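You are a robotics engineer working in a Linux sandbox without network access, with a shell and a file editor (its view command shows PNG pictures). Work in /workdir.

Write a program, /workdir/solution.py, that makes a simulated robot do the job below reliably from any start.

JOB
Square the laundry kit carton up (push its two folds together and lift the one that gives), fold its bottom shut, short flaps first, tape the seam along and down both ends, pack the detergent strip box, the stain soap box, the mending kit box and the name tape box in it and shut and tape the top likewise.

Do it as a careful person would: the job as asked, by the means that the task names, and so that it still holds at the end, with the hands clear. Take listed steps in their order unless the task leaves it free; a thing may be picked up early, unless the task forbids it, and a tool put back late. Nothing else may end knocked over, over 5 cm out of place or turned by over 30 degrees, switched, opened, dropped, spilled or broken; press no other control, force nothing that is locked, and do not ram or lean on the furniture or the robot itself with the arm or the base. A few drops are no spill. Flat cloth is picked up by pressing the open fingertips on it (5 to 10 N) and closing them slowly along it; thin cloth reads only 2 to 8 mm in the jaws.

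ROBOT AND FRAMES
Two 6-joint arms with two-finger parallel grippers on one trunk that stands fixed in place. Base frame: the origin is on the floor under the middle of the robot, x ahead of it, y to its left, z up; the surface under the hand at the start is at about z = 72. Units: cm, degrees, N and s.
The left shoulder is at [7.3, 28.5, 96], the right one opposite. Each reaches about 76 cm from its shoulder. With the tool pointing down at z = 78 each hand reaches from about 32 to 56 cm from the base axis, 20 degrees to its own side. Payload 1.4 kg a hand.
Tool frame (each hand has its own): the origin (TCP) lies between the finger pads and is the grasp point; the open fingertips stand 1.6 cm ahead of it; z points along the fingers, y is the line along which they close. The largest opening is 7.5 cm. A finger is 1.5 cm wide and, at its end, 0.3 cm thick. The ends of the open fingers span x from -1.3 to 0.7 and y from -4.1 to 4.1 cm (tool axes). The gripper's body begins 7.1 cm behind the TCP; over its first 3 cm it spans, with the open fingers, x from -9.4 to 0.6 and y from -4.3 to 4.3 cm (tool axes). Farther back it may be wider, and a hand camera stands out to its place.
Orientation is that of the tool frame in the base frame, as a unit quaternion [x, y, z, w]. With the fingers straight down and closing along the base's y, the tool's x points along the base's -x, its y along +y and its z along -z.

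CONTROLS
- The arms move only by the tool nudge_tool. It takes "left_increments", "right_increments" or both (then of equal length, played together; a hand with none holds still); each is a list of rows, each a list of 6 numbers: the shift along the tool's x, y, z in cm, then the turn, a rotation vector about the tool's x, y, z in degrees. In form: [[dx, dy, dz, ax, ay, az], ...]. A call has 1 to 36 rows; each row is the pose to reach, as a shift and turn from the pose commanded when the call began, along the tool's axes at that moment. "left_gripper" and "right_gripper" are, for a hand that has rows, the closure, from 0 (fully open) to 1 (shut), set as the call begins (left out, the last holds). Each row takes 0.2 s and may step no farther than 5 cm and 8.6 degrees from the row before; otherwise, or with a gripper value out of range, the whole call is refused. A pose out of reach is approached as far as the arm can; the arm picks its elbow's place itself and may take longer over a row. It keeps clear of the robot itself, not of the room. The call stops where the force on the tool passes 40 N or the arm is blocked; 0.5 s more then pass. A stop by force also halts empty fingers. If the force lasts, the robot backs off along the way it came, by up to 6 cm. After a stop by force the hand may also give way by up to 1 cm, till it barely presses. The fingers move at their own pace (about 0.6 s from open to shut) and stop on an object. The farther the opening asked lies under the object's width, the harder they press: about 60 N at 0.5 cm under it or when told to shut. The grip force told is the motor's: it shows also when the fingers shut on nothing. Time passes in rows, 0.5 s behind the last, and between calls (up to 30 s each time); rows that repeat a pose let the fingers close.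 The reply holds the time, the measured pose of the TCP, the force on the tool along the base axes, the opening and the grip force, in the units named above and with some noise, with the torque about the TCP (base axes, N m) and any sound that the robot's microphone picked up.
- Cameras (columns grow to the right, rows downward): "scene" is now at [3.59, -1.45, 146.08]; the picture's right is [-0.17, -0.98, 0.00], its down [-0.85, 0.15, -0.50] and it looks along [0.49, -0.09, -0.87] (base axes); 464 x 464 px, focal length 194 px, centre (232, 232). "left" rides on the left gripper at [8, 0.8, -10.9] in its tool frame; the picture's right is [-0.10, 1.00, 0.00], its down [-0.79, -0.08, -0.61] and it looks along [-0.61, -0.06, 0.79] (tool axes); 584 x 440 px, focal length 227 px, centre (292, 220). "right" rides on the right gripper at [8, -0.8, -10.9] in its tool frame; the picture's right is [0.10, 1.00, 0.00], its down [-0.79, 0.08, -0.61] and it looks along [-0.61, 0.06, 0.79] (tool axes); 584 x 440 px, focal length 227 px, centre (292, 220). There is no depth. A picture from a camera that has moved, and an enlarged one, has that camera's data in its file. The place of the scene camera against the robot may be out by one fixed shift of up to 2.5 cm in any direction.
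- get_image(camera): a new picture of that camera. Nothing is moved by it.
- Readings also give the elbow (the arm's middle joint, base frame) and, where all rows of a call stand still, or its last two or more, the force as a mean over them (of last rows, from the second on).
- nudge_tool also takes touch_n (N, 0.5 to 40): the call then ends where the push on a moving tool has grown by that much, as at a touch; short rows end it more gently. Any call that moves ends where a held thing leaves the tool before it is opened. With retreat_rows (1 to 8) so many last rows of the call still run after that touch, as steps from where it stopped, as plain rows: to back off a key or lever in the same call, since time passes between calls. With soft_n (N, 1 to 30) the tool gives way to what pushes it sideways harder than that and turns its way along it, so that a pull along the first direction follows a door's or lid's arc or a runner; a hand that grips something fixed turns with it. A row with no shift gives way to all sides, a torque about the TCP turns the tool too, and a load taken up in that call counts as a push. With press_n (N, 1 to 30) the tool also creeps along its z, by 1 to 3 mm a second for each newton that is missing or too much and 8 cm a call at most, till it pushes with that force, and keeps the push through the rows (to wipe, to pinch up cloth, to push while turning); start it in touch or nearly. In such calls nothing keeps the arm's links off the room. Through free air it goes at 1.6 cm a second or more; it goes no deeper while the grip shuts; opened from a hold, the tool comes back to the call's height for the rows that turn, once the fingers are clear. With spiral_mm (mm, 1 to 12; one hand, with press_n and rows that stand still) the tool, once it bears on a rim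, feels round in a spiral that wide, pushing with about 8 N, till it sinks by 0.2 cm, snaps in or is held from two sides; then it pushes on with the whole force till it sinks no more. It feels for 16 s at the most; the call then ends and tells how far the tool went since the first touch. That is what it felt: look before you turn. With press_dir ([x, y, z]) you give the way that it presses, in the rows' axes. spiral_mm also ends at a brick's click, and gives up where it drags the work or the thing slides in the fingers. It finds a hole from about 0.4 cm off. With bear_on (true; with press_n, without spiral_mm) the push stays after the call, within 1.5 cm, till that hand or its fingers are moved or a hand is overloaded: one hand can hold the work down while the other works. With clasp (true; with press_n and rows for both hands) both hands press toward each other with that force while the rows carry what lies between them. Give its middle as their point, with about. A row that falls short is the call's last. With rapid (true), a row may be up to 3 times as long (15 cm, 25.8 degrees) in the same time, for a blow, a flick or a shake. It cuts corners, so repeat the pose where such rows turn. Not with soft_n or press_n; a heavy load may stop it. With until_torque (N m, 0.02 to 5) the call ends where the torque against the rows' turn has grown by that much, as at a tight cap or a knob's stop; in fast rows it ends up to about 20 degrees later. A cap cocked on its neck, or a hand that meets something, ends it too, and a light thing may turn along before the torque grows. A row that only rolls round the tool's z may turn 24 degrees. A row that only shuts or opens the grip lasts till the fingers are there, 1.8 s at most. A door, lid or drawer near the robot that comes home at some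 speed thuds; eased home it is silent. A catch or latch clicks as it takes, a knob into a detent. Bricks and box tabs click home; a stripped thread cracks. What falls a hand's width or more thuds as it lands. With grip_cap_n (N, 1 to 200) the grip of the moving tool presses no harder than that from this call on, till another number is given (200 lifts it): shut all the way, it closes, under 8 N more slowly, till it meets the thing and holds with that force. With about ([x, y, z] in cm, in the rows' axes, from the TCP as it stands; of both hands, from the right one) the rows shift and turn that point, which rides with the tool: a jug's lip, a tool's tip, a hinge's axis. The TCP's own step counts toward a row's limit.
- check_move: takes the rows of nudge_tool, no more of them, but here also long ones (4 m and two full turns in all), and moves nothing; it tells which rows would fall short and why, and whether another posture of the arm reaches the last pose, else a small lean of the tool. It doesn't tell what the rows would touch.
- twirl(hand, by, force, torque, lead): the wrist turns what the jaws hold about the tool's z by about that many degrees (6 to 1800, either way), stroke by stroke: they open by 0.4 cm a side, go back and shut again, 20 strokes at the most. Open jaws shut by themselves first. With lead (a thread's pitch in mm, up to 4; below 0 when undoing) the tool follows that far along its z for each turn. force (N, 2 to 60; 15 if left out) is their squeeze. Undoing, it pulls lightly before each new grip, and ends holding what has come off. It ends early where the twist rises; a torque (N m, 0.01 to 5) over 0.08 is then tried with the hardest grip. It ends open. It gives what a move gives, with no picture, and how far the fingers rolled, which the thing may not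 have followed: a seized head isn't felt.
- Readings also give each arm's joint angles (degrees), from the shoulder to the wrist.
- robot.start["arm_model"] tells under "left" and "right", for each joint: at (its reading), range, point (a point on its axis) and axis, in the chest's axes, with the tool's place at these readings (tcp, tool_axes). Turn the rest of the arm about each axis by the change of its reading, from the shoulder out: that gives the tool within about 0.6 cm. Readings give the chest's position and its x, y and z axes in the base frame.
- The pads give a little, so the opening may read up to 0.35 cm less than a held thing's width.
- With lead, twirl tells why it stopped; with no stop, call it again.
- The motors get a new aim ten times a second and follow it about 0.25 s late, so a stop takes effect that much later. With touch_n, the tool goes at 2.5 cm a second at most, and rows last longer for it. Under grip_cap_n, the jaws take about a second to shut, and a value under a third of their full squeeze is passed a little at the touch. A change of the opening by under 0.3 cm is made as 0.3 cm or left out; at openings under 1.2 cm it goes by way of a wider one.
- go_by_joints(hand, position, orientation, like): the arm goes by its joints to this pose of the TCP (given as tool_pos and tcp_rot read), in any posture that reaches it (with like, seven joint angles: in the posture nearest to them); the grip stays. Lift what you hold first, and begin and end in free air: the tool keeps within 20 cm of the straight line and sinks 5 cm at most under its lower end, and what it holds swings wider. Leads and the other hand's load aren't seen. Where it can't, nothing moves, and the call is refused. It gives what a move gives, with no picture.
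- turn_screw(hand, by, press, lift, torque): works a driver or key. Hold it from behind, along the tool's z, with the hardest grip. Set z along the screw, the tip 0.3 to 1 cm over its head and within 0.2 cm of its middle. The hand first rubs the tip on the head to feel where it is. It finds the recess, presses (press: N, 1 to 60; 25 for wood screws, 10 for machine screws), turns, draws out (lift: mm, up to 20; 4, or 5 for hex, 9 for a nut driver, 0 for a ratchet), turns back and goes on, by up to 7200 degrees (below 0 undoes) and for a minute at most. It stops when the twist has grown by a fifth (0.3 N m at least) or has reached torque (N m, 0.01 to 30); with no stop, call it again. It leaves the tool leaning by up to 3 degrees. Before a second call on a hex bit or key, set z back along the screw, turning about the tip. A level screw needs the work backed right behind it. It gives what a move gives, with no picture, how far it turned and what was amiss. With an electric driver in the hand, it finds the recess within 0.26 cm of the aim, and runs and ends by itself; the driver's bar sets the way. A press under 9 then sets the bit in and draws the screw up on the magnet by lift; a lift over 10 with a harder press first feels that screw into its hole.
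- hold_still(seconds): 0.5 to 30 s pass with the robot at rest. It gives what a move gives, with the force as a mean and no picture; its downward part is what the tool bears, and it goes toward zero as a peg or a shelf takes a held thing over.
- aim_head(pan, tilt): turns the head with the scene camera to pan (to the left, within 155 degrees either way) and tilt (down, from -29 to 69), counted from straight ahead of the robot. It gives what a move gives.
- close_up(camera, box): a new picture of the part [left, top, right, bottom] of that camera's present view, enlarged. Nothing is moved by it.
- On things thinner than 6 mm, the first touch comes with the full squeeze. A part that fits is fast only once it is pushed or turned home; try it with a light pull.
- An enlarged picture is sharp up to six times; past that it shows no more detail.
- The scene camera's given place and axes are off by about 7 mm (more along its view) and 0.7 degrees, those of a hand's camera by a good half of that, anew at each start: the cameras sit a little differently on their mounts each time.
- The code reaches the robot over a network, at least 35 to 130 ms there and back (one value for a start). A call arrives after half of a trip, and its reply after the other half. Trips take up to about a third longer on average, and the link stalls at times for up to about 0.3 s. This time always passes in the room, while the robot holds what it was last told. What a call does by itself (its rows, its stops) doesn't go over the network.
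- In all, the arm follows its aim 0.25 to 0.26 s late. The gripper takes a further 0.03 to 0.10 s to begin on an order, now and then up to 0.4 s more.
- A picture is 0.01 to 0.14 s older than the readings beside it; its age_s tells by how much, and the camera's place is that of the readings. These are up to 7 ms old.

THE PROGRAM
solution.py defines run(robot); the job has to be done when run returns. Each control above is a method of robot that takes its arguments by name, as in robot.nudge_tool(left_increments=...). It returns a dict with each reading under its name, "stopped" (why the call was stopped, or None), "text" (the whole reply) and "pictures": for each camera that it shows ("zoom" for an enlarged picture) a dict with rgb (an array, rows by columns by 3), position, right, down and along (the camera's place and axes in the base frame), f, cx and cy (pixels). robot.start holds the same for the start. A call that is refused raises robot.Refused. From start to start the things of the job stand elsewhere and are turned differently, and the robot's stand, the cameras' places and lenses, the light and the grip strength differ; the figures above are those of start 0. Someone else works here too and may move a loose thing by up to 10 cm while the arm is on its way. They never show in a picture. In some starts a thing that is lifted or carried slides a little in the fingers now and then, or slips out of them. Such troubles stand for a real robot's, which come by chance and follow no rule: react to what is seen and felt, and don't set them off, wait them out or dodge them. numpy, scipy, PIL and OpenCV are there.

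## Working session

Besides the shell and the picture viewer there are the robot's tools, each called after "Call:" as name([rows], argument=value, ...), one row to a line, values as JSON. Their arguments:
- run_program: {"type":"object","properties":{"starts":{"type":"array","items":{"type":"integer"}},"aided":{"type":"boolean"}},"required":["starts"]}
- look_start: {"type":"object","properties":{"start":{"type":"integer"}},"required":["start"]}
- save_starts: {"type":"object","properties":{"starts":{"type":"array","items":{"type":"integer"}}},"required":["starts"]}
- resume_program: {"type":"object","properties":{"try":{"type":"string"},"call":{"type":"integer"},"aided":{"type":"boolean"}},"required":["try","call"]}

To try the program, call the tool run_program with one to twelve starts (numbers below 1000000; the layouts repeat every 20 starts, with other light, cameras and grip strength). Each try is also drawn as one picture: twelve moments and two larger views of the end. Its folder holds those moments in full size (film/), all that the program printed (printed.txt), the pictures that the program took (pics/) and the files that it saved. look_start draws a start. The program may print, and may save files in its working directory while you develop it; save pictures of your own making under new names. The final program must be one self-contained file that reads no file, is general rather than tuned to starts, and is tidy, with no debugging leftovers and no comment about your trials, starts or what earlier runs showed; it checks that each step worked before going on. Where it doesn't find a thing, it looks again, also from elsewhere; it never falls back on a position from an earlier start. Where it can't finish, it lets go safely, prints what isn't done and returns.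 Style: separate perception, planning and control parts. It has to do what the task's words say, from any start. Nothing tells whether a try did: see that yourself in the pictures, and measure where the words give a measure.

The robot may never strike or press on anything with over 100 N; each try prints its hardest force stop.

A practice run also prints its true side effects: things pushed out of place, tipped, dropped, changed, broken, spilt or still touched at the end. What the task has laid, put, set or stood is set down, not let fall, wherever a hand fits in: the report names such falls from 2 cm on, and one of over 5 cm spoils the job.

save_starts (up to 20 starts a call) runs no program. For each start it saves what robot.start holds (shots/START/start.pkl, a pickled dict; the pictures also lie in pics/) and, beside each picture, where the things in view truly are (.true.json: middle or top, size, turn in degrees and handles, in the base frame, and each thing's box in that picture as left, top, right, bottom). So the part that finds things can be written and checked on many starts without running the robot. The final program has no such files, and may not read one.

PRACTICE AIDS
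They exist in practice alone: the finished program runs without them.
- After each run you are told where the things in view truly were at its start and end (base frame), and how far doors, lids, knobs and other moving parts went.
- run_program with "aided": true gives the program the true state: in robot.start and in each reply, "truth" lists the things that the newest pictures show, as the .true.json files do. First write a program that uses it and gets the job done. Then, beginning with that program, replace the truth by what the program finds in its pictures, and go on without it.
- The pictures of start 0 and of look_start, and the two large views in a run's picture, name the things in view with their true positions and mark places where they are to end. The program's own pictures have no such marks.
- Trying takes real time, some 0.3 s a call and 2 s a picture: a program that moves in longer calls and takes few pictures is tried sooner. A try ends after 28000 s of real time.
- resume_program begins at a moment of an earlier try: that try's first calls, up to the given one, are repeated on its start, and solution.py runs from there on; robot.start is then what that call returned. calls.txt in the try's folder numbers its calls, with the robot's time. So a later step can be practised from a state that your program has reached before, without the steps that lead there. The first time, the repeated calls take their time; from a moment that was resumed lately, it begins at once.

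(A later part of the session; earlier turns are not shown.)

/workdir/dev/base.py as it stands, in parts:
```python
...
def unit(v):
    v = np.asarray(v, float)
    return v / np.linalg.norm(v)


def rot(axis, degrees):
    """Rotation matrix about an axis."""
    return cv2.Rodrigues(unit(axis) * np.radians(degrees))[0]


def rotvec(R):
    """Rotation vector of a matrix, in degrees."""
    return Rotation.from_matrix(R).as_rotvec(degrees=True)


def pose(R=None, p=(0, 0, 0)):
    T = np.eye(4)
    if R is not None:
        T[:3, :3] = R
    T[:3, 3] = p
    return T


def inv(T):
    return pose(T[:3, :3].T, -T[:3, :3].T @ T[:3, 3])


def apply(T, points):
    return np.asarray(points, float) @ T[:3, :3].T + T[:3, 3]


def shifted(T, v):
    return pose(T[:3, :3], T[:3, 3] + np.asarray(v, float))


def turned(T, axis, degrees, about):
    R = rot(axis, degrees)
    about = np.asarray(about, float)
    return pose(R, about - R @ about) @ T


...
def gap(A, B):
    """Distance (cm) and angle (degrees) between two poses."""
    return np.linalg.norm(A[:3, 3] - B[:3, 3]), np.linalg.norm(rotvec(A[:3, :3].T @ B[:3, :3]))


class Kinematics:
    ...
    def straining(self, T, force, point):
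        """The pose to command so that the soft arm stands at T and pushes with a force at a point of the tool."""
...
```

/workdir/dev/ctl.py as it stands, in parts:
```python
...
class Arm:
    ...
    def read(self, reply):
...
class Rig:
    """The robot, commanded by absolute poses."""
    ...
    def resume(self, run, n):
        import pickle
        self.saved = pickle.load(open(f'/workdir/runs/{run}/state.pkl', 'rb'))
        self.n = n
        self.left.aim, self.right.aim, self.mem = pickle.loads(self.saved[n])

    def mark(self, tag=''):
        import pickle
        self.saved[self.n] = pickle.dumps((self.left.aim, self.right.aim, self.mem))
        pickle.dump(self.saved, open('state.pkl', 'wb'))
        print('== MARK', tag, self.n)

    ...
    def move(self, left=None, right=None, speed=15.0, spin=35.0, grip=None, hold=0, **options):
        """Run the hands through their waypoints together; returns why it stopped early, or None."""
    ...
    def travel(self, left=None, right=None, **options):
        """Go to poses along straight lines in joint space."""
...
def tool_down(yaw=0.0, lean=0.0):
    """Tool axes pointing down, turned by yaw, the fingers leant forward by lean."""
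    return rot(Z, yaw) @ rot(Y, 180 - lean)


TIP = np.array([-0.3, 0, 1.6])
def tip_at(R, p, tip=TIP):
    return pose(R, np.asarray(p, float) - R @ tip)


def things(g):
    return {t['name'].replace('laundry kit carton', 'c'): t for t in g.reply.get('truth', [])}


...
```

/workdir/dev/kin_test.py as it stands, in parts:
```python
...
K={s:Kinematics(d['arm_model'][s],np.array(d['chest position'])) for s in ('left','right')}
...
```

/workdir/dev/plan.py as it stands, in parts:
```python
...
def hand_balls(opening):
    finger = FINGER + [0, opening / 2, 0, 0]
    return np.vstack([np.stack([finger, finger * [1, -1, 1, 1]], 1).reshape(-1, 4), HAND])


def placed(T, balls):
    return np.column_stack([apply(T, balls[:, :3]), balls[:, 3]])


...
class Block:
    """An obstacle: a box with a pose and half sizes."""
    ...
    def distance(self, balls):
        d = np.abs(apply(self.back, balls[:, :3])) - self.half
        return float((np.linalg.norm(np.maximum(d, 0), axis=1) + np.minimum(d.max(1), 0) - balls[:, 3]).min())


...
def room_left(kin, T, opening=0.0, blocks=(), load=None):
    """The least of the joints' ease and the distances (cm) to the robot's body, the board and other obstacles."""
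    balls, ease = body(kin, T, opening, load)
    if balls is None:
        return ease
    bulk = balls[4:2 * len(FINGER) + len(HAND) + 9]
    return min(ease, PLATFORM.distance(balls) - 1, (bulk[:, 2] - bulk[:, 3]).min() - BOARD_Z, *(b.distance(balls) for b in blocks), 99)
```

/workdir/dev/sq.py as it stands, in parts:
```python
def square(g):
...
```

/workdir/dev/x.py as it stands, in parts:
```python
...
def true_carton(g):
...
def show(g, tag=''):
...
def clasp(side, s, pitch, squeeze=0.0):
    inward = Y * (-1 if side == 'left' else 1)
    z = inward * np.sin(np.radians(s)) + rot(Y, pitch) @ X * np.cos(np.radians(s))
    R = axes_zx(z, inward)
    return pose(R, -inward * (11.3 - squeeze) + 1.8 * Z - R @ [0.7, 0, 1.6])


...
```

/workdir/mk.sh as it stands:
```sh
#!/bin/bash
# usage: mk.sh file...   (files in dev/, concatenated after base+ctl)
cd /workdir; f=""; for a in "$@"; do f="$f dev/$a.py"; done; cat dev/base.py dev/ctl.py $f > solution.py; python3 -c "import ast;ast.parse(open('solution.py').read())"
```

Call:
resume_program(try="030_start18", call=16, aided=true)

```text
start 18: the program ran to its end; ended at 92 s after 40 calls; force stops 0; side effects: none; picture: runs/036_start18/film.png
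truly, at the start (base frame, cm): laundry kit carton middle [39.0, 2.3, 73.1], turned -91.0 degrees; detergent strip box middle [47.8, 25.2, 74.3], turned 122.0 degrees; laundry kit carton inside top [34.5, 2.4, 80.7], turned -91.0 degrees; stain soap box middle [35.4, 24.9, 74.4], turned 117.0 degrees; mending kit box middle [35.3, 35.8, 74.0], turned 173.0 degrees; name tape box middle [27.8, 27.0, 74.1], turned -94.0 degrees; laundry kit carton left bottom flap middle [30.5, 5.9, 73.7], turned to 0.0 degrees (shut 90.0, open 0.0); laundry kit carton front bottom flap middle [30.1, 2.4, 73.1], turned to 0.0 degrees (shut 90.0, open 0.0); laundry kit carton left wall middle [39.0, 5.8, 73.7], turned to 2.0 degrees (shut 90.0, open 0.0); laundry kit carton back bottom flap middle [29.9, -12.6, 74.0], turned to 0.0 degrees (shut 90.0, open 0.0); black work board middle [39.8, -6.2, 72.4], turned -91.0 degrees; laundry kit carton back wall middle [38.7, -12.7, 74.0], turned to 178.0 degrees (shut 90.0, open 0.0); laundry kit carton left top flap middle [47.5, 5.7, 73.7], turned to 0.0 degrees (shut 90.0, open 0.0); laundry kit carton front top flap middle [47.8, 2.2, 73.1], turned to 0.0 degrees (shut 90.0, open 0.0); laundry kit carton back top flap middle [47.6, -12.8, 74.0], turned to 0.0 degrees (shut 90.0, open 0.0)
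truly, at the end (base frame, cm): laundry kit carton middle [39.1, 2.2, 73.1], turned -89.0 degrees; detergent strip box middle [47.8, 25.2, 74.3], turned 122.0 degrees; stain soap box middle [35.4, 24.9, 74.4], turned 117.0 degrees; mending kit box middle [35.3, 35.8, 74.0], turned 173.0 degrees; name tape box middle [27.8, 27.0, 74.1], turned -94.0 degrees; laundry kit carton left wall middle [38.9, 12.3, 80.7], turned to 81.8 degrees (shut 90.0, open 0.0); laundry kit carton right wall middle [39.4, -10.0, 80.7], turned to 81.8 degrees (shut 90.0, open 0.0); laundry kit carton right bottom flap middle [30.9, -10.2, 80.6], turned to -0.0 degrees (shut 90.0, open 0.0); laundry kit carton left top flap middle [47.4, 12.5, 80.7], turned to 0.0 degrees (shut 90.0, open 0.0); laundry kit carton left bottom flap middle [30.4, 12.2, 80.7], turned to 0.0 degrees (shut 90.0, open 0.0); laundry kit carton right top flap middle [47.9, -9.8, 80.6], turned to -0.0 degrees (shut 90.0, open 0.0); black work board middle [39.8, -6.2, 72.4], turned -91.0 degrees; laundry kit carton back wall middle [39.2, 0.1, 88.3], turned to 98.2 degrees (shut 90.0, open 0.0); laundry kit carton back bottom flap middle [30.3, -0.1, 88.3], turned to 0.0 degrees (shut 90.0, open 0.0); laundry kit carton back top flap middle [48.0, 0.3, 88.3], turned to 0.0 degrees (shut 90.0, open 0.0); laundry kit carton front bottom flap middle [30.2, 2.0, 73.1], turned to 0.1 degrees (shut 90.0, open 0.0)
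truly, parts that move: laundry kit carton left bottom flap turns from 90 (shut) to 0 (open) degrees: 0 at the start, 0 to 0 on the way, 0 at the end; laundry kit carton front bottom flap turns from 90 (shut) to 0 (open) degrees: 0 at the start, 0 to 0.1 on the way, 0.1 at the end; laundry kit carton left wall turns from 90 (shut) to 0 (open) degrees: 2 at the start, 2 to 90.1 on the way, 81.8 at the end; laundry kit carton back bottom flap turns from 90 (shut) to 0 (open) degrees: 0 at the start, 0 to 0 on the way, 0 at the end; laundry kit carton back wall turns from 90 (shut) to 0 (open) degrees: 178 at the start, 89.9 to 178 on the way, 98.2 at the end; laundry kit carton left top flap turns from 90 (shut) to 0 (open) degrees: 0 at the start, 0 to 0 on the way, 0 at the end; laundry kit carton front top flap turns from 90 (shut) to 0 (open) degrees: 0 at the start, 0 to 0 on the way, 0 at the end; laundry kit carton back top flap turns from 90 (shut) to 0 (open) degrees: 0 at the start, 0 to 0 on the way, 0 at the end
open 6
   7.8 80.8 89.5 82.9 [-1.8  7.1  4.2] 82.84 [-1.4 -7.   4. ]
   7.5 80.8 89.7 82.89 [-1.9  7.2  5. ] 82.81 [-1.7 -8.7  4.8]
   7 80.8 89.3 82.81 [-1.9 12.2  7.8] 82.76 [ -3.9 -14.    8.3]
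   6.5 80.7 89.7 82.66 [-4.7 13.3 10.5] 82.48 [ -4.2 -11.2   6.9]
   7 80.8 89.8 82.76 [-0.6  7.5  4.2] 82.59 [-0.5 -9.9  2.1]
   7.5 80.8 89.4 82.8 [ 0.4  5.1 -0.3] 82.66 [-0.4 -5.5 -0.9]
open 14
   7.8 80.8 90.0 82.98 [-3.3 20.1  5. ] 82.96 [ -2.3 -18.3   4.2]
   7.5 80.7 90.0 82.96 [-3.8 20.7  6.9] 82.9 [ -3.6 -20.5   6.6]
   7 80.7 89.7 82.89 [-4.5 24.5 10.4] 82.84 [ -3.3 -23.6   9.5]
   6.5 80.7 89.9 82.84 [-5.4 29.1 13.1] 82.77 [ -5.7 -28.   12.5]
   7 80.7 89.8 82.93 [-2.9 22.3  5.5] 82.9 [ -3.3 -22.7   7. ]
   7.5 80.8 90.1 83.0 [-1.5 18.8  2.9] 82.94 [ -1.3 -16.9   3.1]
shut 12
   7.8 80.7 84.1 83.0 [-0.2 11.6  1.8] 82.9 [ -2.1 -12.6   2.3]
   7.5 80.7 84.0 82.97 [-2.7 14.3  4. ] 82.85 [ -2.7 -14.5   4.2]
   7 80.7 84.2 82.88 [-3.  16.4  6.2] 82.76 [ -3.8 -19.7   6.1]
   6.5 80.7 84.0 82.83 [-4.7 19.2  8.6] 82.67 [ -4.8 -22.1   9.4]
   7 80.7 84.1 82.94 [-2.1 15.   3. ] 82.78 [ -2.8 -17.6   3.9]
   7.5 80.7 84.1 82.99 [ 0.  12.8  1.5] 82.86 [ -0.3 -13.1   1.8]
s75 12
   7.8 80.7 83.7 82.65 [-0.9 12.   1. ] 82.7 [  0.3 -12.2   3. ]
   7.5 80.7 83.7 82.62 [-2.3 12.6  1.8] 82.66 [  0.1 -13.6   5.4]
   7 80.7 83.7 82.53 [ 0.3 13.2  5.6] 82.58 [  0.9 -15.1   6.8]
   6.5 80.7 83.6 82.34 [1.7 8.9 5.9] 82.14 [  1.7 -11.5   6.7]
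   7 80.7 83.6 82.41 [1.9 9.9 3. ] 82.23 [  0.9 -13.8   1.7]
   7.5 80.7 83.6 82.52 [-0.5 10.1 -1.3] 82.3 [ -1.  -12.3   0.2]
```

```bash
cd /workdir; sed -i 's/    def st(t): state(g,t); print.*/    def st(t): pass/; s/; state(g,.\(roll\|left off\|over\).)//' dev/sq.py; cat > dev/e13.py <<'E'

def run(robot):
    g=Rig(robot); R=g.right; L=g.left; g.VERBOSE=False
    square(g)
    C=true_carton(g); yaw=math.degrees(math.atan2(-C[0,1],C[1,1]))
    c=C[:2,3]
    at=lambda a,z: pose(rot(Z,yaw)@rot(Y,a),[*c,72.9+z])
    def hands(Cs,sq,f=0,s=53,p0=34): return {side:[g.arms[side].kin.straining(C@clasp(side,s,p0,sq),C[:3,1]*f*(1 if side=='right' else -1),TIP) for C in Cs] for side in ('left','right')}
    h=hands([at(0,12)],-3); g.travel(left=h['left'][0],right=h['right'][0],grip={'left':0,'right':0})
    g.move(**hands([at(0,7.85)],-1.5),speed=8)
    g.move(**hands([at(0,7.85)],0),speed=3)
    g.mark('near')
    g.move(**hands([at(0,7.85)],0,9),hold=2,speed=3); s=''
    for w in ((0,9),(0,11),(7,13),(15,14.5),(30,16),(45,16.3),(60,16.3),(75,15.8),(90,14.5),(90,12.9)):
        g.move(**hands([at(*w)],0,9),speed=4,spin=15); C=true_carton(g); d=gap(C,at(*w)); s+=f' [{w}: {d[0]:.1f} {rotvec(C[:3,:3]).round().astype(int).tolist()} F{L.force[1]:.0f}]'
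        if d[0]>2: break
    print(s)
    g.move(**hands([at(*w)],-2),speed=3); g.mark('up')
E
./mk.sh plan x sq e13
```

```text
(no output)
```

Call:
run_program(starts=[17,19], aided=true)

```text
start 17: the program ran to its end; ended at 46 s after 19 calls; force stops 1, the hardest at 43 N; side effects: none; picture: runs/037_start17/film.png
truly, at the start (base frame, cm): laundry kit carton middle [33.6, 5.5, 73.1], turned -89.0 degrees; detergent strip box middle [47.8, 25.0, 74.3], turned 145.0 degrees; laundry kit carton inside top [29.1, 5.4, 80.7], turned -89.0 degrees; stain soap box middle [36.9, 30.1, 74.4], turned -92.0 degrees; mending kit box middle [29.0, 27.9, 74.0], turned -86.0 degrees; name tape box middle [23.6, 39.0, 74.1], turned 78.0 degrees; laundry kit carton front bottom flap middle [24.7, 5.3, 73.1], turned to 0.0 degrees (shut 90.0, open 0.0); laundry kit carton left bottom flap middle [25.0, 8.8, 73.7], turned to 0.0 degrees (shut 90.0, open 0.0); laundry kit carton back bottom flap middle [25.0, -9.7, 74.0], turned to 0.0 degrees (shut 90.0, open 0.0); laundry kit carton left wall middle [33.5, 9.0, 73.7], turned to 2.0 degrees (shut 90.0, open 0.0); black work board middle [34.8, -3.0, 72.4], turned -89.0 degrees; laundry kit carton back wall middle [33.9, -9.5, 74.0], turned to 178.0 degrees (shut 90.0, open 0.0); laundry kit carton front top flap middle [42.4, 5.7, 73.1], turned to 0.0 degrees (shut 90.0, open 0.0); laundry kit carton left top flap middle [42.0, 9.2, 73.7], turned to 0.0 degrees (shut 90.0, open 0.0); laundry kit carton back top flap middle [42.8, -9.3, 74.0], turned to 0.0 degrees (shut 90.0, open 0.0); red tape gun middle [35.9, -35.9, 75.8], turned 1.0 degrees
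truly, at the end (base frame, cm): laundry kit carton middle [31.0, 10.5, 73.1], turned -71.0 degrees; detergent strip box middle [47.8, 25.0, 74.3], turned 145.0 degrees; laundry kit carton inside top [26.8, 9.0, 80.7], turned -71.0 degrees; stain soap box middle [37.0, 30.1, 74.4], turned -92.0 degrees; mending kit box middle [29.0, 27.9, 74.0], turned -86.0 degrees; name tape box middle [23.6, 39.0, 74.1], turned 78.0 degrees; laundry kit carton left top flap middle [37.2, 18.4, 78.2], turned to 0.1 degrees (shut 90.0, open 0.0); laundry kit carton left wall middle [29.2, 15.6, 78.3], turned to 40.1 degrees (shut 90.0, open 0.0); laundry kit carton right wall middle [36.6, -5.4, 78.0], turned to 40.1 degrees (shut 90.0, open 0.0); laundry kit carton right bottom flap middle [28.6, -8.2, 77.9], turned to -0.0 degrees (shut 90.0, open 0.0); laundry kit carton back wall middle [34.8, -0.3, 83.1], turned to 139.9 degrees (shut 90.0, open 0.0); laundry kit carton back bottom flap middle [26.4, -3.3, 83.1], turned to 0.1 degrees (shut 90.0, open 0.0); laundry kit carton front top flap middle [39.4, 13.4, 73.2], turned to 1.1 degrees (shut 90.0, open 0.0); black work board middle [34.8, -3.0, 72.4], turned -89.0 degrees; laundry kit carton left bottom flap middle [21.2, 12.7, 78.3], turned to 0.0 degrees (shut 90.0, open 0.0); laundry kit carton back top flap middle [43.2, 2.6, 83.1], turned to 0.0 degrees (shut 90.0, open 0.0)
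truly, parts that move: laundry kit carton front bottom flap turns from 90 (shut) to 0 (open) degrees: 0 at the start, 0 to 0.2 on the way, 0.2 at the end; laundry kit carton left bottom flap turns from 90 (shut) to 0 (open) degrees: 0 at the start, 0 to 0 on the way, 0 at the end; laundry kit carton back bottom flap turns from 90 (shut) to 0 (open) degrees: 0 at the start, 0 to 0.1 on the way, 0.1 at the end; laundry kit carton left wall turns from 90 (shut) to 0 (open) degrees: 2 at the start, 2 to 103.6 on the way, 40.1 at the end; laundry kit carton back wall turns from 90 (shut) to 0 (open) degrees: 178 at the start, 76.4 to 178 on the way, 139.9 at the end; laundry kit carton front top flap turns from 90 (shut) to 0 (open) degrees: 0 at the start, 0 to 3.5 on the way, 1.1 at the end; laundry kit carton left top flap turns from 90 (shut) to 0 (open) degrees: 0 at the start, -0.1 to 0.1 on the way, 0.1 at the end; laundry kit carton back top flap turns from 90 (shut) to 0 (open) degrees: 0 at the start, 0 to 0 on the way, 0 at the end
#11 t=30.3 R p=[33.1, -2.2, 88.1] e=[0.0, 0.0, 0.0] r=[0.0, 0.0, 0.0] F=[-0.2, 0.3, 3.5] w=0.0 | stops so far: 1, the hardest at 43 N | STOP stopped in row 12 (right hand): the force on the tool passed its limit at 43 N (the readings are from after the stop); the commanded pose is now the measured one
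>> back C[34.2, 5.6, 73.1] yaw-88.0 tilt0 Ft=1 Lw=63
== MARK square 13
#16 t=42.1 L p=[33.5, 16.3, 82.6] e=[-0.11, 1.09, -0.2] r=[0.1, 0.3, 0.2] F=[0.8, 1.2, 0.3] w=7.49 R p=[33.8, -11.6, 81.6] e=[0.0, 0.0, 0.0] r=[0.0, 0.0, 0.0] F=[0.1, -0.4, 1.7] w=7.49 | right hand out of reach, approached as far as the arm can: row 1 (row 1: joint 4 at its end (1 is at the shoulder); short by 0.6 cm and 1.0 degrees) | stops so far: 1, the hardest at 43 N
== MARK near 16
!! limit right [  6.43  48.77 157.16 -86.71  39.96  96.79]
 [(0, 9): 6.6 [29, 6, 19] F0]
== MARK up 19

start 19: the program ran to its end; ended at 50 s after 21 calls; force stops 0; side effects: none; picture: runs/037_start19/film.png
truly, at the start (base frame, cm): laundry kit carton middle [34.8, 6.2, 73.1], turned -92.0 degrees; detergent strip box middle [55.0, 28.0, 74.2], turned -47.0 degrees; laundry kit carton inside top [30.3, 6.4, 80.7], turned -92.0 degrees; stain soap box middle [40.4, 27.3, 74.4], turned 95.0 degrees; mending kit box middle [31.7, 28.9, 74.0], turned -89.0 degrees; name tape box middle [24.3, 31.2, 74.1], turned -95.0 degrees; laundry kit carton front bottom flap middle [25.9, 6.6, 73.1], turned to 0.0 degrees (shut 90.0, open 0.0); laundry kit carton left bottom flap middle [26.5, 10.1, 73.7], turned to 0.0 degrees (shut 90.0, open 0.0); laundry kit carton left wall middle [34.9, 9.7, 73.7], turned to 2.0 degrees (shut 90.0, open 0.0); laundry kit carton back bottom flap middle [25.3, -8.4, 74.0], turned to 0.0 degrees (shut 90.0, open 0.0); black work board middle [35.4, -2.3, 72.4], turned -92.0 degrees; laundry kit carton back wall middle [34.2, -8.8, 74.0], turned to 178.0 degrees (shut 90.0, open 0.0); laundry kit carton front top flap middle [43.7, 5.8, 73.1], turned to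 0.0 degrees (shut 90.0, open 0.0); laundry kit carton left top flap middle [43.4, 9.4, 73.7], turned to 0.0 degrees (shut 90.0, open 0.0); laundry kit carton back top flap middle [43.0, -9.2, 74.0], turned to 0.0 degrees (shut 90.0, open 0.0); carton leaflet middle [66.3, -1.6, 85.3], turned -89.0 degrees
truly, at the end (base frame, cm): laundry kit carton middle [35.3, 7.2, 73.1], turned -90.0 degrees; detergent strip box middle [55.0, 28.0, 74.1], turned -47.0 degrees; laundry kit carton inside top [30.9, 7.1, 80.7], turned -90.0 degrees; stain soap box middle [43.4, 36.2, 74.4], turned 96.0 degrees; mending kit box middle [31.7, 28.9, 74.0], turned -89.0 degrees; name tape box middle [24.3, 31.2, 74.1], turned -95.0 degrees; laundry kit carton right wall middle [35.4, -5.2, 80.6], turned to 80.9 degrees (shut 90.0, open 0.0); laundry kit carton left wall middle [35.3, 17.2, 80.7], turned to 80.9 degrees (shut 90.0, open 0.0); laundry kit carton right bottom flap middle [26.9, -5.2, 80.6], turned to 0.0 degrees (shut 90.0, open 0.0); laundry kit carton left bottom flap middle [26.8, 17.1, 80.7], turned to -0.0 degrees (shut 90.0, open 0.0); laundry kit carton left top flap middle [43.8, 17.2, 80.7], turned to 0.0 degrees (shut 90.0, open 0.0); laundry kit carton right top flap middle [43.9, -5.2, 80.6], turned to -0.0 degrees (shut 90.0, open 0.0); laundry kit carton back wall middle [35.3, 4.8, 88.3], turned to 99.1 degrees (shut 90.0, open 0.0); laundry kit carton back bottom flap middle [26.5, 4.8, 88.3], turned to 0.0 degrees (shut 90.0, open 0.0); black work board middle [35.4, -2.3, 72.4], turned -92.0 degrees; laundry kit carton back top flap middle [44.2, 4.8, 88.3], turned to 0.1 degrees (shut 90.0, open 0.0)
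truly, parts that move: laundry kit carton front bottom flap turns from 90 (shut) to 0 (open) degrees: 0 at the start, 0 to 0.1 on the way, 0.1 at the end; laundry kit carton left bottom flap turns from 90 (shut) to 0 (open) degrees: 0 at the start, 0 to 0 on the way, -0 at the end; laundry kit carton left wall turns from 90 (shut) to 0 (open) degrees: 2 at the start, 2 to 135 on the way, 80.9 at the end; laundry kit carton back bottom flap turns from 90 (shut) to 0 (open) degrees: 0 at the start, 0 to 0 on the way, 0 at the end; laundry kit carton back wall turns from 90 (shut) to 0 (open) degrees: 178 at the start, 45 to 178 on the way, 99.1 at the end; laundry kit carton front top flap turns from 90 (shut) to 0 (open) degrees: 0 at the start, 0 to 1.2 on the way, 1.2 at the end; laundry kit carton left top flap turns from 90 (shut) to 0 (open) degrees: 0 at the start, 0 to 0 on the way, 0 at the end; laundry kit carton back top flap turns from 90 (shut) to 0 (open) degrees: 0 at the start, 0 to 0.1 on the way, 0.1 at the end
>> back C[34.9, 6.1, 73.1] yaw-93.0 tilt0 Lw=82
== MARK square 13
!! limit right [ 12.81  46.24 159.89 -90.26  50.47 101.16]
!! limit right [ 16.45  46.46 158.95 -90.75  53.76 103.13]
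== MARK near 16
!! limit right [ 17.17  46.37 158.74 -91.53  51.26 103.13]
#17 t=44.4 L p=[34.8, 17.8, 82.9] e=[0.53, 0.4, -0.3] r=[1.4, -0.6, 1.8] F=[-0.4, 1.0, 0.9] w=7.46 R p=[34.2, -8.0, 82.8] e=[0.0, 0.0, 0.0] r=[0.0, 0.0, 0.0] F=[-0.1, -0.7, -1.2] w=7.49 | right hand out of reach, approached as far as the arm can: row 1 (row 1: joint 4 at its end (1 is at the shoulder); short by 0.7 cm and 2.0 degrees)
!! limit right [ 17.17  42.01 159.78 -88.21  51.26 103.13]
!! limit right [ 17.17  39.42 160.31 -86.13  51.26 103.13]
 [(0, 9): 1.7 [3, 0, 5] F5] [(0, 11): 1.7 [3, 0, 5] F5] [(7, 13): 4.5 [0, 0, 4] F3]
== MARK up 21
```

```bash
cd /workdir; cat > dev/e16.py <<'E'

def run(robot):
    g=Rig(robot); R=g.right; L=g.left; g.VERBOSE=False
    g.resume('030_start18',16)
    P=dict(s=53,p0=30,grip=1)
    def at(a,z,dx=0,dy=0,yw=0): return pose(rot(Z,yaw+yw)@rot(Y,a),[c[0]+dx,c[1]+dy,72.9+z])
    def hands(Cs,sq,f=0): return {side:[g.arms[side].kin.straining(C@clasp(side,P['s'],P['p0'],sq),C[:3,1]*f*(1 if side=='right' else -1),TIP) for C in Cs] for side in ('left','right')}
    def both(Cs,sq,f=0,**k): 
        return g.move(**hands(Cs,sq,f),**k)
    f=9
    for name,par,spin,way in (('pivot',dict(p0=45),15,[(0,6,-3),(0,7.5,-2.5),(0,9,-2),(0,11,-1),(0,13,0),(0,15,1)]),('pivot+turn',dict(p0=45),15,[(0,6,-3),(0,7.5,-2.5),(4,9,-2),(10,11,-1),(20,13,0),(30,15,1)]),):
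        C=true_carton(g); c=C[:2,3]; yaw=math.degrees(math.atan2(-C[0,1],C[1,1]))
        P.update(par); both([at(*way[0])],-2.5,0,speed=8,hold=2,grip={'left':1,'right':1}); both([at(*way[0])],0,0,speed=3)
        both([at(*way[0])],0,f,hold=1,speed=3); print(name)
        for i,w in enumerate(way):
            both([at(*w)],0,f,speed=4,spin=spin); C=true_carton(g)
            print(w,C[:3,3].round(1),rotvec(C[:3,:3]).round(),things(g).get('c left wall',{}).get('now'),[apply(inv(C)@a.pose,[.7,0,1.6]).round(1) for a in (L,R)],L.force)
        both([at(*w) for w in way[::-1]],0,f,speed=4,spin=15)
        both([at(*way[0])],-2.5,0,speed=5)
E
./mk.sh plan x e16
```

```text
(no output)
```

Call:
resume_program(try="030_start18", call=16, aided=true)

```text
start 18: the program ran to its end; ended at 83 s after 22 calls; force stops 4, the hardest at 58 N; side effects: lk carton back is still touched; picture: runs/038_start18/film.png
truly, at the start (base frame, cm): laundry kit carton middle [39.0, 2.3, 73.1], turned -91.0 degrees; detergent strip box middle [47.8, 25.2, 74.3], turned 122.0 degrees; laundry kit carton inside top [34.5, 2.4, 80.7], turned -91.0 degrees; stain soap box middle [35.4, 24.9, 74.4], turned 117.0 degrees; mending kit box middle [35.3, 35.8, 74.0], turned 173.0 degrees; name tape box middle [27.8, 27.0, 74.1], turned -94.0 degrees; laundry kit carton left bottom flap middle [30.5, 5.9, 73.7], turned to 0.0 degrees (shut 90.0, open 0.0); laundry kit carton front bottom flap middle [30.1, 2.4, 73.1], turned to 0.0 degrees (shut 90.0, open 0.0); laundry kit carton left wall middle [39.0, 5.8, 73.7], turned to 2.0 degrees (shut 90.0, open 0.0); laundry kit carton back bottom flap middle [29.9, -12.6, 74.0], turned to 0.0 degrees (shut 90.0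, open 0.0); black work board middle [39.8, -6.2, 72.4], turned -91.0 degrees; laundry kit carton back wall middle [38.7, -12.7, 74.0], turned to 178.0 degrees (shut 90.0, open 0.0); laundry kit carton left top flap middle [47.5, 5.7, 73.7], turned to 0.0 degrees (shut 90.0, open 0.0); laundry kit carton front top flap middle [47.8, 2.2, 73.1], turned to 0.0 degrees (shut 90.0, open 0.0); laundry kit carton back top flap middle [47.6, -12.8, 74.0], turned to 0.0 degrees (shut 90.0, open 0.0)
truly, at the end (base frame, cm): laundry kit carton middle [39.6, 9.5, 75.5], turned -100.0 degrees; detergent strip box middle [47.8, 25.2, 74.3], turned 122.0 degrees; laundry kit carton inside top [34.9, 8.6, 83.0], turned -100.0 degrees; stain soap box middle [35.4, 25.1, 74.4], turned 117.0 degrees; mending kit box middle [35.3, 35.8, 74.0], turned 173.0 degrees; name tape box middle [27.8, 27.0, 74.1], turned -94.0 degrees; laundry kit carton left bottom flap middle [31.8, 14.7, 81.1], turned to -0.0 degrees (shut 90.0, open 0.0); laundry kit carton left wall middle [40.2, 13.3, 81.1], turned to 35.3 degrees (shut 90.0, open 0.0); laundry kit carton right wall middle [36.6, -8.0, 76.0], turned to 35.3 degrees (shut 90.0, open 0.0); laundry kit carton back wall middle [37.2, -4.2, 81.6], turned to 144.7 degrees (shut 90.0, open 0.0); laundry kit carton front bottom flap middle [30.8, 11.0, 75.5], turned to 0.2 degrees (shut 90.0, open 0.0); laundry kit carton right bottom flap middle [28.2, -6.6, 76.0], turned to -0.0 degrees (shut 90.0, open 0.0); laundry kit carton back bottom flap middle [28.5, -2.7, 81.6], turned to 0.0 degrees (shut 90.0, open 0.0); laundry kit carton right top flap middle [44.9, -9.5, 76.0], turned to -0.0 degrees (shut 90.0, open 0.0); black work board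 middle [39.8, -6.2, 72.4], turned -91.0 degrees; laundry kit carton left top flap middle [48.6, 11.8, 81.1], turned to -0.0 degrees (shut 90.0, open 0.0)
truly, parts that move: laundry kit carton left bottom flap turns from 90 (shut) to 0 (open) degrees: 0 at the start, 0 to 0 on the way, -0 at the end; laundry kit carton front bottom flap turns from 90 (shut) to 0 (open) degrees: 0 at the start, 0 to 0.2 on the way, 0.2 at the end; laundry kit carton left wall turns from 90 (shut) to 0 (open) degrees: 2 at the start, 2 to 85.4 on the way, 35.3 at the end; laundry kit carton back bottom flap turns from 90 (shut) to 0 (open) degrees: 0 at the start, 0 to 0 on the way, 0 at the end; laundry kit carton back wall turns from 90 (shut) to 0 (open) degrees: 178 at the start, 94.6 to 178 on the way, 144.7 at the end; laundry kit carton left top flap turns from 90 (shut) to 0 (open) degrees: 0 at the start, 0 to 0 on the way, -0 at the end; laundry kit carton front top flap turns from 90 (shut) to 0 (open) degrees: 0 at the start, 0 to 0 on the way, 0 at the end; laundry kit carton back top flap turns from 90 (shut) to 0 (open) degrees: 0 at the start, 0 to 0 on the way, 0 at the end
2 [array([-0.9,  9.3,  6.4]), array([ -0.6, -12.2,   4.8])] [ 1.   2.3 -2.2]
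(0, 15, 1) [39.   3.4 80.6] [ 4.  0. -2.] 76.8 [array([ 0.1, 10.4,  8.9]), array([  1.2, -10.9,  10.2])] [-0.8 -0.2 -0.3]
#29 t=63.2 L p=[36.3, 16.2, 81.0] e=[0.0, 0.0, 0.0] r=[0.0, 0.0, 0.0] F=[0.7, -0.7, -1.0] w=0.0 R p=[38.2, -12.7, 86.9] e=[0.0, 0.0, 0.0] r=[0.0, 0.0, 0.0] F=[1.1, -5.2, 10.3] w=0.0 | stops so far: 1, the hardest at 46 N | STOP stopped in row 5 (right hand): the force on the tool passed its limit at 46 N (the readings are from after the stop); the commanded pose is now the measured one
#30 t=65.6 L p=[35.8, 15.0, 81.3] e=[0.0, 0.0, 0.0] r=[0.0, 0.0, 0.0] F=[-0.7, -0.1, 0.8] w=0.0 R p=[38.2, -12.1, 87.2] e=[0.0, 0.0, 0.0] r=[0.0, 0.0, 0.0] F=[0.7, -4.7, 12.4] w=0.0 | stops so far: 2, the hardest at 47 N | STOP stopped in row 9 (right hand): the force on the tool passed its limit at 47 N (the readings are from after the stop); the commanded pose is now the measured one
pivot+turn
#31 t=67.6 L p=[36.0, 14.7, 81.7] e=[0.0, 0.0, 0.0] r=[0.0, 0.0, 0.0] F=[-0.1, 1.8, -0.6] w=0.0 R p=[38.3, -11.8, 87.3] e=[0.0, 0.0, 0.0] r=[0.0, 0.0, 0.0] F=[0.2, -6.3, 13.8] w=0.0 | stops so far: 3, the hardest at 47 N | STOP stopped in row 7 (right hand): the force on the tool passed its limit at 46 N (the readings are from after the stop); the commanded pose is now the measured one
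(0, 6, -3) [38.9  2.4 80.1] [ 6.  0. -3.] 67.0 [array([-3.3, 10.5,  0.2]), array([  0.3, -11.6,   8.6])] [-0.1  1.8 -0.6]
(0, 7.5, -2.5) [38.9  2.7 80.2] [ 6.  0. -3.] 69.3 [array([-2.8, 10. ,  1.7]), array([ -0.2, -11.3,   7.7])] [ 0.9 12.1  3.1]
(4, 9, -2) [39.   2.9 80.3] [ 5.  0. -2.] 71.1 [array([-2.3,  9.8,  3.2]), array([ -0.1, -11.2,   8.1])] [0.7 8.3 3.2]
(10, 11, -1) [39.   3.1 80.4] [ 5.  0. -2.] 72.1 [array([-1.3,  9.6,  4.9]), array([  0.2, -11.1,   8.6])] [0.5 2.2 0.3]
(20, 13, 0) [38.9  3.2 80.4] [ 5.  0. -3.] 73.1 [array([-0.1,  9.5,  7.1]), array([  0.5, -11. ,   9.2])] [-0.6 -0.8  1.2]
(30, 15, 1) [38.9  2.8 80.3] [ 6.  0. -3.] 70.0 [array([ 1.3, 10.3,  9. ]), array([  0.8, -10.3,  10.2])] [-1.3 -1.   0.5]
#37 t=80.2 L p=[36.2, 14.2, 82.6] e=[0.0, 0.0, 0.0] r=[0.0, 0.0, 0.0] F=[-0.2, 0.2, -0.1] w=0.0 R p=[37.6, -10.9, 87.5] e=[0.0, 0.0, 0.0] r=[0.0, 0.0, 0.0] F=[1.8, -1.1, 4.1] w=0.0 | stops so far: 4, the hardest at 58 N | STOP stopped in row 18 (right hand): the force on the tool passed its limit at 58 N (the readings are from after the stop); the commanded pose is now the measured one
```

```bash
cd /workdir; head -7 runs/038_start18/printed.txt | cut -c1-200
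```

```text
pivot
(0, 6, -3) [39.3  2.4 82. ] [-3.  0. -1.] 74.0 [array([-3.7, 10.9, -0.5]), array([ -3.2, -10.8,  -1.7])] [0.1 1.7 0.7]
(0, 7.5, -2.5) [39.3  2.5 82.5] [-4.  0. -1.] 72.4 [array([-3.4, 10.6,  0.9]), array([ -2.7, -10.9,  -0.8])] [ 0.1  1.1 -0.4]
(0, 9, -2) [39.1  2.7 82.7] [-5.  0. -1.] 72.2 [array([-2.8, 10.3,  2.4]), array([ -2. , -11.2,   0.4])] [ 1.1  0.9 -1. ]
(0, 11, -1) [39.   2.9 82.8] [-6.  0. -2.] 72.2 [array([-1.8,  9.8,  4.4]), array([ -0.8, -11.6,   2.1])] [-0.2  1.3 -1.6]
(0, 13, 0) [39.4  3.5 82.3] [-4.  0. -0.] 74.2 [array([-0.9,  9.3,  6.4]), array([ -0.6, -12.2,   4.8])] [ 1.   2.3 -2.2]
(0, 15, 1) [39.   3.4 80.6] [ 4.  0. -2.] 76.8 [array([ 0.1, 10.4,  8.9]), array([  1.2, -10.9,  10.2])] [-0.8 -0.2 -0.3]
```

```bash
cd /workdir; cat dev/kin_test.py | head -20; cat > dev/s_pinch.py <<'E'
import sys; sys.path.insert(0,'/workdir/dev')
from kin_test import *
exec(open('/workdir/dev/plan.py').read())
import itertools
# plates of the tube in carton frame
PL={'front':([0,0,-7.67],[12.75,11.3,.18]),'back':([0,0,7.67],[12.75,11.3,.18]),'left':([0,11.15,0],[12.35,.18,7.7]),'right':([0,-11.15,0],[12.35,.18,7.7])}
def pinch(flap,t,al,roll,bend=0):
    c,h=PL[flap]; n=unit(c); lat=np.cross(n,X)
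    p=np.array(c)+X*(-h[0]+2.0)+lat*t
    z=rot(n,al)@X; y=n*roll
    T=pose(np.column_stack([np.cross(y,z),y,z]),p)
    return turned(T,np.cross(n,X),bend,p)
def clear(flap,G):
    b=placed(G,hand_balls(1.5)); b[:14,3]*=0.7
    m=min(Block(pose(p=c),h).distance(b) for f,(c,h) in PL.items() if f!=flap)
    return min(m,Block(pose(p=PL[flap][0]),PL[flap][1]).distance(b[14:]))
if __name__=='__main__':
  for cx,cy,yaw in [(34,5,0),(39,2,0),(35,-8,0),(40,-10,0),(38,0,30),(38,0,-30),(38,0,60),(38,0,-60),(38,-6,90),(38,6,-90)]:
    out=[]
    for side in ('left','right'):
      for flap in ('back','left','right'):
        for t,al,roll,bend in itertools.product((-8,-4,0,4,8) if flap=='back' else (-4,-2,0,2,4),range(-60,61,15),(1,-1),(0,-20,20,-35,35)):
            G=pinch(flap,t,al,roll,bend)
            C=pose(rot(Z,yaw),[cx,cy,72.9+7.85])
            m0=room_left(K[side],C@G,3)
            if m0<0.7 or clear(flap,G)<0.4: continue
            G=pinch(flap,t,al,roll,0)
            best=max((room_left(K[side],pose(rot(Z,y1)@rot(Y,90),[wx,wy,72.9+13.5])@G,0),y1,wx,wy) for y1 in (yaw-30,yaw,yaw+30) for wx,wy in ((cx,cy),(cx-3,cy-3),(cx-3,cy+3)))
            out.append((round(min(m0,best[0])-abs(bend)/40,1),side,flap,t,al,roll,bend,round(m0,1),best[1:]))
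    out.sort(reverse=True); print((cx,cy,yaw)); [print('    ',*o) for o in out[:3]]
E
time python3 dev/s_pinch.py
```

```text
import pickle,sys
sys.path.insert(0,'/workdir/dev')
from base import *
np.set_printoptions(precision=2,suppress=True,linewidth=160)
d=pickle.load(open('/workdir/shots/1/start.pkl','rb'))
K={s:Kinematics(d['arm_model'][s],np.array(d['chest position'])) for s in ('left','right')}
if __name__=='__main__':
  rng=np.random.default_rng(0)
  for s in K:
    k=K[s]
    for i in range(6):
        q=np.array([rng.uniform(-60,60),rng.uniform(-20,60),rng.uniform(50,150),rng.uniform(-80,60),rng.uniform(20,160),rng.uniform(-110,110)])
        print(q,k.solve(k.forward(q))-q)
(34, 5, 0)
(39, 2, 0)
     0.7 left back 8 0 1 35 2.0 (30, 36, 5)
     0.6 right back 0 60 -1 35 1.5 (-30, 36, 5)
     0.6 right back 0 15 -1 35 1.5 (-30, 36, -1)
(35, -8, 0)
(40, -10, 0)
     1.4 right back 4 15 -1 35 2.3 (-30, 37, -13)
     1.4 right back 0 15 -1 35 2.3 (-30, 37, -13)
     1.4 left back 8 -15 1 35 2.3 (30, 37, -7)
(38, 0, 30)
     2.9 left back -8 -30 1 35 3.8 (60, 35, 3)
     2.2 right back 0 60 -1 35 3.1 (0, 35, 3)
     1.5 right back -4 45 -1 35 2.3 (0, 35, 3)
(38, 0, -30)
     2.9 right back 8 30 -1 35 3.8 (-60, 35, -3)
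     2.2 left back 0 -60 1 35 3.1 (0, 35, -3)
     1.5 right back 8 15 -1 35 3.6 (-60, 35, -3)
(38, 0, 60)
     2.8 right back -8 -30 1 35 3.7 (90, 35, -3)
     1.8 right back -8 -30 1 20 2.3 (90, 35, -3)
     1.7 right back -4 -30 1 35 2.6 (90, 35, -3)
(38, 0, -60)
     2.8 left back 8 30 -1 35 3.7 (-90, 35, 3)
     1.8 left back 8 30 -1 20 2.3 (-90, 35, 3)
     1.7 left back 4 30 -1 35 2.6 (-90, 35, 3)
(38, -6, 90)
     7.4 right back -8 -30 1 35 8.5 (120, 35, -9)
     7.1 right back -4 -30 1 35 8.0 (120, 35, -9)
     5.6 right back -8 -30 1 20 6.1 (120, 35, -9)
(38, 6, -90)
     7.4 left back 8 30 -1 35 8.5 (-120, 35, 9)
     7.1 left back 4 30 -1 35 8.0 (-120, 35, 9)
     5.6 left back 8 30 -1 20 6.1 (-120, 35, 9)
real	0m4.747s
user	0m4.850s
sys	0m0.040s
```

```bash
cd /workdir; cat >> dev/x.py <<'E'


def roof_pinch(t, al, roll, bend=0, depth=2.0):
    p = np.array([-12.75 + depth, -t, 7.67]); n = Z
    z = rot(n, al) @ X; y = n * roll
    return turned(pose(np.column_stack([np.cross(y, z), y, z]), p), Y, bend, p)


def yaw_of(C):
    return math.degrees(math.atan2(-C[0, 1], C[1, 1]))
E
cat > dev/s_p2.py <<'E'
import sys; sys.path.insert(0,'/workdir/dev')
from kin_test import *
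exec(open('/workdir/dev/plan.py').read()); exec(open('/workdir/dev/x.py').read())
import itertools
for cx,cy in ((39,-2),(35,-10),(40,-10)):
  for yaw in (60,75,90,105):
    out=[]
    for t,al,roll in itertools.product((-6,-3,0,3,6),range(-45,46,15),(1,-1)):
        m0=[room_left(K['right'],pose(rot(Z,yaw),[cx,cy,80.75])@roof_pinch(t,al,roll,b),3) for b in (0,20)]
        m1=room_left(K['right'],pose(rot(Z,105)@rot(Y,90),[41,-3,86.5])@roof_pinch(t,al,roll))
        out.append((round(min(m0[1],m1),1),t,al,roll,np.round(m0,1),round(m1,1)))
    out.sort(key=lambda o:-o[0]); print(cx,cy,yaw,*out[0],'|',*out[1])
E
python3 dev/s_p2.py
```

```text
Traceback (most recent call last):
  File "/workdir/dev/s_p2.py", line 3, in <module>
    exec(open('/workdir/dev/plan.py').read()); exec(open('/workdir/dev/x.py').read())
                                               ~~~~^^^^^^^^^^^^^^^^^^^^^^^^^^^^^^^^^^
  File "<string>", line 2, in <module>
NameError: name 'tool_down' is not defined
```

```bash
cd /workdir; cat > dev/off.py <<'E'
import sys,itertools,pickle; sys.path.insert(0,'/workdir/dev')
from kin_test import *
for f in ('ctl','plan','x'): exec(open(f'/workdir/dev/{f}.py').read())
E
sed -i '1,4d' dev/s_p2.py; sed -i "1i exec(open('/workdir/dev/off.py').read())" dev/s_p2.py; python3 dev/s_p2.py
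```

```text
39 -2 60 1.9 6 -30 1 [-7.7  1.9] 2.9 | 0.9 3 -30 1 [-9.4  0.9] 5.0
39 -2 75 3.5 3 -30 1 [-5.4  3.5] 5.0 | 2.9 6 -30 1 [-3.9  4.8] 2.9
39 -2 90 5.4 0 -30 1 [-3.4  5.4] 6.5 | 5.0 3 -30 1 [-2.1  6.9] 5.0
39 -2 105 7.3 6 -45 1 [0.2 7.5] 7.3 | 7.0 3 -45 1 [-1.  7.] 8.5
35 -10 60 0.1 6 -30 1 [-10.8   0.1] 2.9 | -0.7 0 -15 1 [-12.5  -0.7] 0.8
35 -10 75 2.9 6 -30 1 [-5.5  3.5] 2.9 | 2.1 3 -30 1 [-7.4  2.1] 5.0
35 -10 90 4.6 3 -30 1 [-3.4  4.6] 5.0 | 4.4 6 -45 1 [-4.1  4.4] 7.3
35 -10 105 5.1 6 -45 1 [-1.2  5.1] 7.3 | 4.7 3 -45 1 [-2.4  4.7] 8.5
40 -10 60 2.3 6 -30 1 [-6.9  2.3] 2.9 | 1.0 3 -30 1 [-8.9  1. ] 5.0
40 -10 75 4.3 3 -30 1 [-4.5  4.3] 5.0 | 2.9 0 -30 1 [-6.2  2.9] 6.5
40 -10 90 6.1 6 -45 1 [-1.9  6.1] 7.3 | 5.3 3 -45 1 [-3.2  5.3] 8.5
40 -10 105 5.3 6 -45 1 [0.7 5.3] 7.3 | 5.0 3 -45 1 [-0.4  5. ] 8.5
```

```bash
cd /workdir; cat > dev/fl.py <<'E'

def spin_tube(g, goal):
    """Yaw the lying tube by pushing on two corners of its roof."""
    R=g.right; L=g.left
    C=true_carton(g); c=C[:2,3]; y0=yaw_of(C)
    at=lambda a: pose(rot(Z,a),[*c,72.9])
    def lp(a,out=0,z=13.2): return tip_at(tool_down(-30+(a-y0)*.45,25),apply(at(a),[12.75+1.6+out,7,z]))
    def rp(a,out=0,z=13.2): return tip_at(tool_down(20+(a-y0)*.45,22),apply(at(a),[-12.75-1.4-out,-7,z]))
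    g.travel(left=lp(y0,2,20),right=rp(y0,2,20),grip={'left':1,'right':1})
    g.move(left=[lp(y0,2),lp(y0)],right=[rp(y0,2),rp(y0)],speed=8); show(g,'touch')
    A=np.linspace(y0,goal,8)[1:]
    g.move(left=[lp(a) for a in A],right=[rp(a) for a in A],speed=8); show(g,'spun')
    g.move(left=[lp(goal,3),lp(goal,3,21)],right=[rp(goal,3),rp(goal,3,21)],speed=12)
    g.mark('spun')

def stand_up(g, W):
    R=g.right; L=g.left
    C=true_carton(g); y0=yaw_of(C); C=pose(rot(Z,y0),[*C[:2,3],72.9+7.85])
    G=roof_pinch(3,-35,1,0,2.5); G0=roof_pinch(3,-35,1,20,2.5)
    g.travel(left=pose(tool_down(-10,20),[30,35,100]),right=shifted(C@G0,-5*C[:3,0]+3*Z),grip={'right':0})
    g.move(right=shifted(C@G0,1.8*Z),speed=8)
    g.move(right=R.aim,grip={'right':1},hold=3); show(g,f'pinched {R.width}')
    y1=yaw_of(W)
    way=[]
    for a in (20,35,50,65,78,90):
        s=(a-20)/70; h=12.75*math.sin(math.radians(a))+7.85*math.cos(math.radians(a))+(1.0 if a<90 else 1.5)
        way.append(pose(rot(Z,y0+(y1-y0)*s)@rot(Y,a),[*(C[:2,3]*(1-s)+W[:2,3]*s),72.9+h])@G)
    g.move(right=way[:3],speed=8,spin=25); show(g,'50')
    g.move(right=way[3:],speed=8,spin=25); show(g,'90')
    g.move(right=shifted(R.aim,-3*Z),speed=2,touch_n=4); show(g,'down')
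    g.move(right=R.aim,grip={'right':0.3},hold=2)
    g.move(right=shifted(R.aim,6*Z)@pose(rot(Y,0))); show(g,'stood')
    g.mark('stood')
E
cat > dev/e17.py <<'E'

def run(robot):
    g=Rig(robot); R=g.right; L=g.left; g.VERBOSE=False
    g.resume('030_start18',13)
    spin_tube(g,95)
    stand_up(g,pose(rot(Z,105),[41,-2,72.9]))
E
./mk.sh plan x fl e17
```

```text
(no output)
```

Call:
resume_program(try="030_start18", call=13, aided=true)

```text
start 18: the program ran to its end; ended at 68 s after 12 calls; force stops 0; side effects: none; picture: runs/039_start18/film.png
truly, at the start (base frame, cm): laundry kit carton middle [39.0, 2.3, 73.1], turned -91.0 degrees; detergent strip box middle [47.8, 25.2, 74.3], turned 122.0 degrees; laundry kit carton inside top [34.5, 2.4, 80.7], turned -91.0 degrees; stain soap box middle [35.4, 24.9, 74.4], turned 117.0 degrees; mending kit box middle [35.3, 35.8, 74.0], turned 173.0 degrees; name tape box middle [27.8, 27.0, 74.1], turned -94.0 degrees; laundry kit carton left bottom flap middle [30.5, 5.9, 73.7], turned to 0.0 degrees (shut 90.0, open 0.0); laundry kit carton front bottom flap middle [30.1, 2.4, 73.1], turned to 0.0 degrees (shut 90.0, open 0.0); laundry kit carton left wall middle [39.0, 5.8, 73.7], turned to 2.0 degrees (shut 90.0, open 0.0); laundry kit carton back bottom flap middle [29.9, -12.6, 74.0], turned to 0.0 degrees (shut 90.0, open 0.0); black work board middle [39.8, -6.2, 72.4], turned -91.0 degrees; laundry kit carton back wall middle [38.7, -12.7, 74.0], turned to 178.0 degrees (shut 90.0, open 0.0); laundry kit carton left top flap middle [47.5, 5.7, 73.7], turned to 0.0 degrees (shut 90.0, open 0.0); laundry kit carton front top flap middle [47.8, 2.2, 73.1], turned to 0.0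 degrees (shut 90.0, open 0.0); laundry kit carton back top flap middle [47.6, -12.8, 74.0], turned to 0.0 degrees (shut 90.0, open 0.0)
truly, at the end (base frame, cm): laundry kit carton middle [39.5, 5.9, 73.1], turned -7.0 degrees; detergent strip box middle [47.8, 25.2, 74.3], turned 122.0 degrees; laundry kit carton inside top [39.0, 1.5, 80.7], turned -7.0 degrees; stain soap box middle [35.4, 24.9, 74.4], turned 117.0 degrees; mending kit box middle [35.3, 35.8, 74.0], turned 173.0 degrees; name tape box middle [27.8, 27.0, 74.1], turned -94.0 degrees; laundry kit carton back wall middle [45.3, 5.2, 87.3], turned to 112.8 degrees (shut 90.0, open 0.0); laundry kit carton back top flap middle [46.4, 14.0, 87.2], turned to 1.5 degrees (shut 90.0, open 0.0); laundry kit carton back bottom flap middle [44.2, -3.6, 87.3], turned to -0.8 degrees (shut 90.0, open 0.0); laundry kit carton left wall middle [31.3, 7.0, 80.3], turned to 67.2 degrees (shut 90.0, open 0.0); laundry kit carton left top flap middle [32.5, 15.4, 80.2], turned to 0.9 degrees (shut 90.0, open 0.0); laundry kit carton right top flap middle [54.6, 12.5, 80.1], turned to -0.0 degrees (shut 90.0, open 0.0); laundry kit carton left bottom flap middle [30.2, -1.4, 80.3], turned to 0.0 degrees (shut 90.0, open 0.0); laundry kit carton front top flap middle [40.7, 14.7, 73.1], turned to 0.7 degrees (shut 90.0, open 0.0); laundry kit carton front bottom flap middle [38.4, -2.9, 73.1], turned to 0.8 degrees (shut 90.0, open 0.0); black work board middle [39.8, -6.2, 72.4], turned -91.0 degrees
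truly, parts that move: laundry kit carton left bottom flap turns from 90 (shut) to 0 (open) degrees: 0 at the start, 0 to 0 on the way, 0 at the end; laundry kit carton front bottom flap turns from 90 (shut) to 0 (open) degrees: 0 at the start, 0 to 0.8 on the way, 0.8 at the end; laundry kit carton left wall turns from 90 (shut) to 0 (open) degrees: 2 at the start, 2 to 135 on the way, 67.2 at the end; laundry kit carton back bottom flap turns from 90 (shut) to 0 (open) degrees: 0 at the start, -0.8 to 1.5 on the way, -0.8 at the end; laundry kit carton back wall turns from 90 (shut) to 0 (open) degrees: 178 at the start, 45 to 178 on the way, 112.8 at the end; laundry kit carton left top flap turns from 90 (shut) to 0 (open) degrees: 0 at the start, 0 to 0.9 on the way, 0.9 at the end; laundry kit carton front top flap turns from 90 (shut) to 0 (open) degrees: 0 at the start, 0 to 0.7 on the way, 0.7 at the end; laundry kit carton back top flap turns from 90 (shut) to 0 (open) degrees: 0 at the start, 0 to 1.6 on the way, 1.5 at the end
>> touch C[38.9  2.  80.3] ex[1.   0.03 0.  ] ey[-0.03  0.99  0.1 ] Lw=80 FL [ 3.2 -0.5  0.4] FR [-0.7 -0.2  0.1]
>> spun C[40.9  3.9 79.4] ex[0.25 0.97 0.  ] ey[-0.94  0.24  0.23] Bt=2 Lw=67 FL [0.9 0.  0. ] FR [-1.3 -0.3 -0.7]
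== MARK spun 17
>> pinched 0.0 C[42.3  5.5 79.4] ex[ 0.13  0.99 -0.  ] ey[-0.97  0.12  0.23] Lw=67 FL [-1.1  0.4 -1.4] FR [-0.4 -0.3 -0.1]
>> 50 C[42.3  5.5 79.4] ex[ 0.13  0.99 -0.  ] ey[-0.97  0.12  0.23] Lw=67 FL [-0.6 -0.8  0.1] FR [-2.  -0.3 -0.4]
>> 90 C[42.3  5.5 79.4] ex[ 0.13  0.99 -0.  ] ey[-0.97  0.12  0.23] Lw=67 FL [ 0.5 -0.1 -0.8] FR [-1.1 -1.3 -1.5]
>> down C[42.3  5.5 79.4] ex[ 0.13  0.99 -0.  ] ey[-0.97  0.12  0.23] Lw=67 FL [-0.4 -0.4  0.5] FR [1.3 0.8 0.2]
>> stood C[42.3  5.5 79.4] ex[ 0.13  0.99 -0.  ] ey[-0.97  0.12  0.23] Lw=67 FL [ 1.  -0.2  0.2] FR [-2.1 -2.3 -1. ]
== MARK stood 25
```

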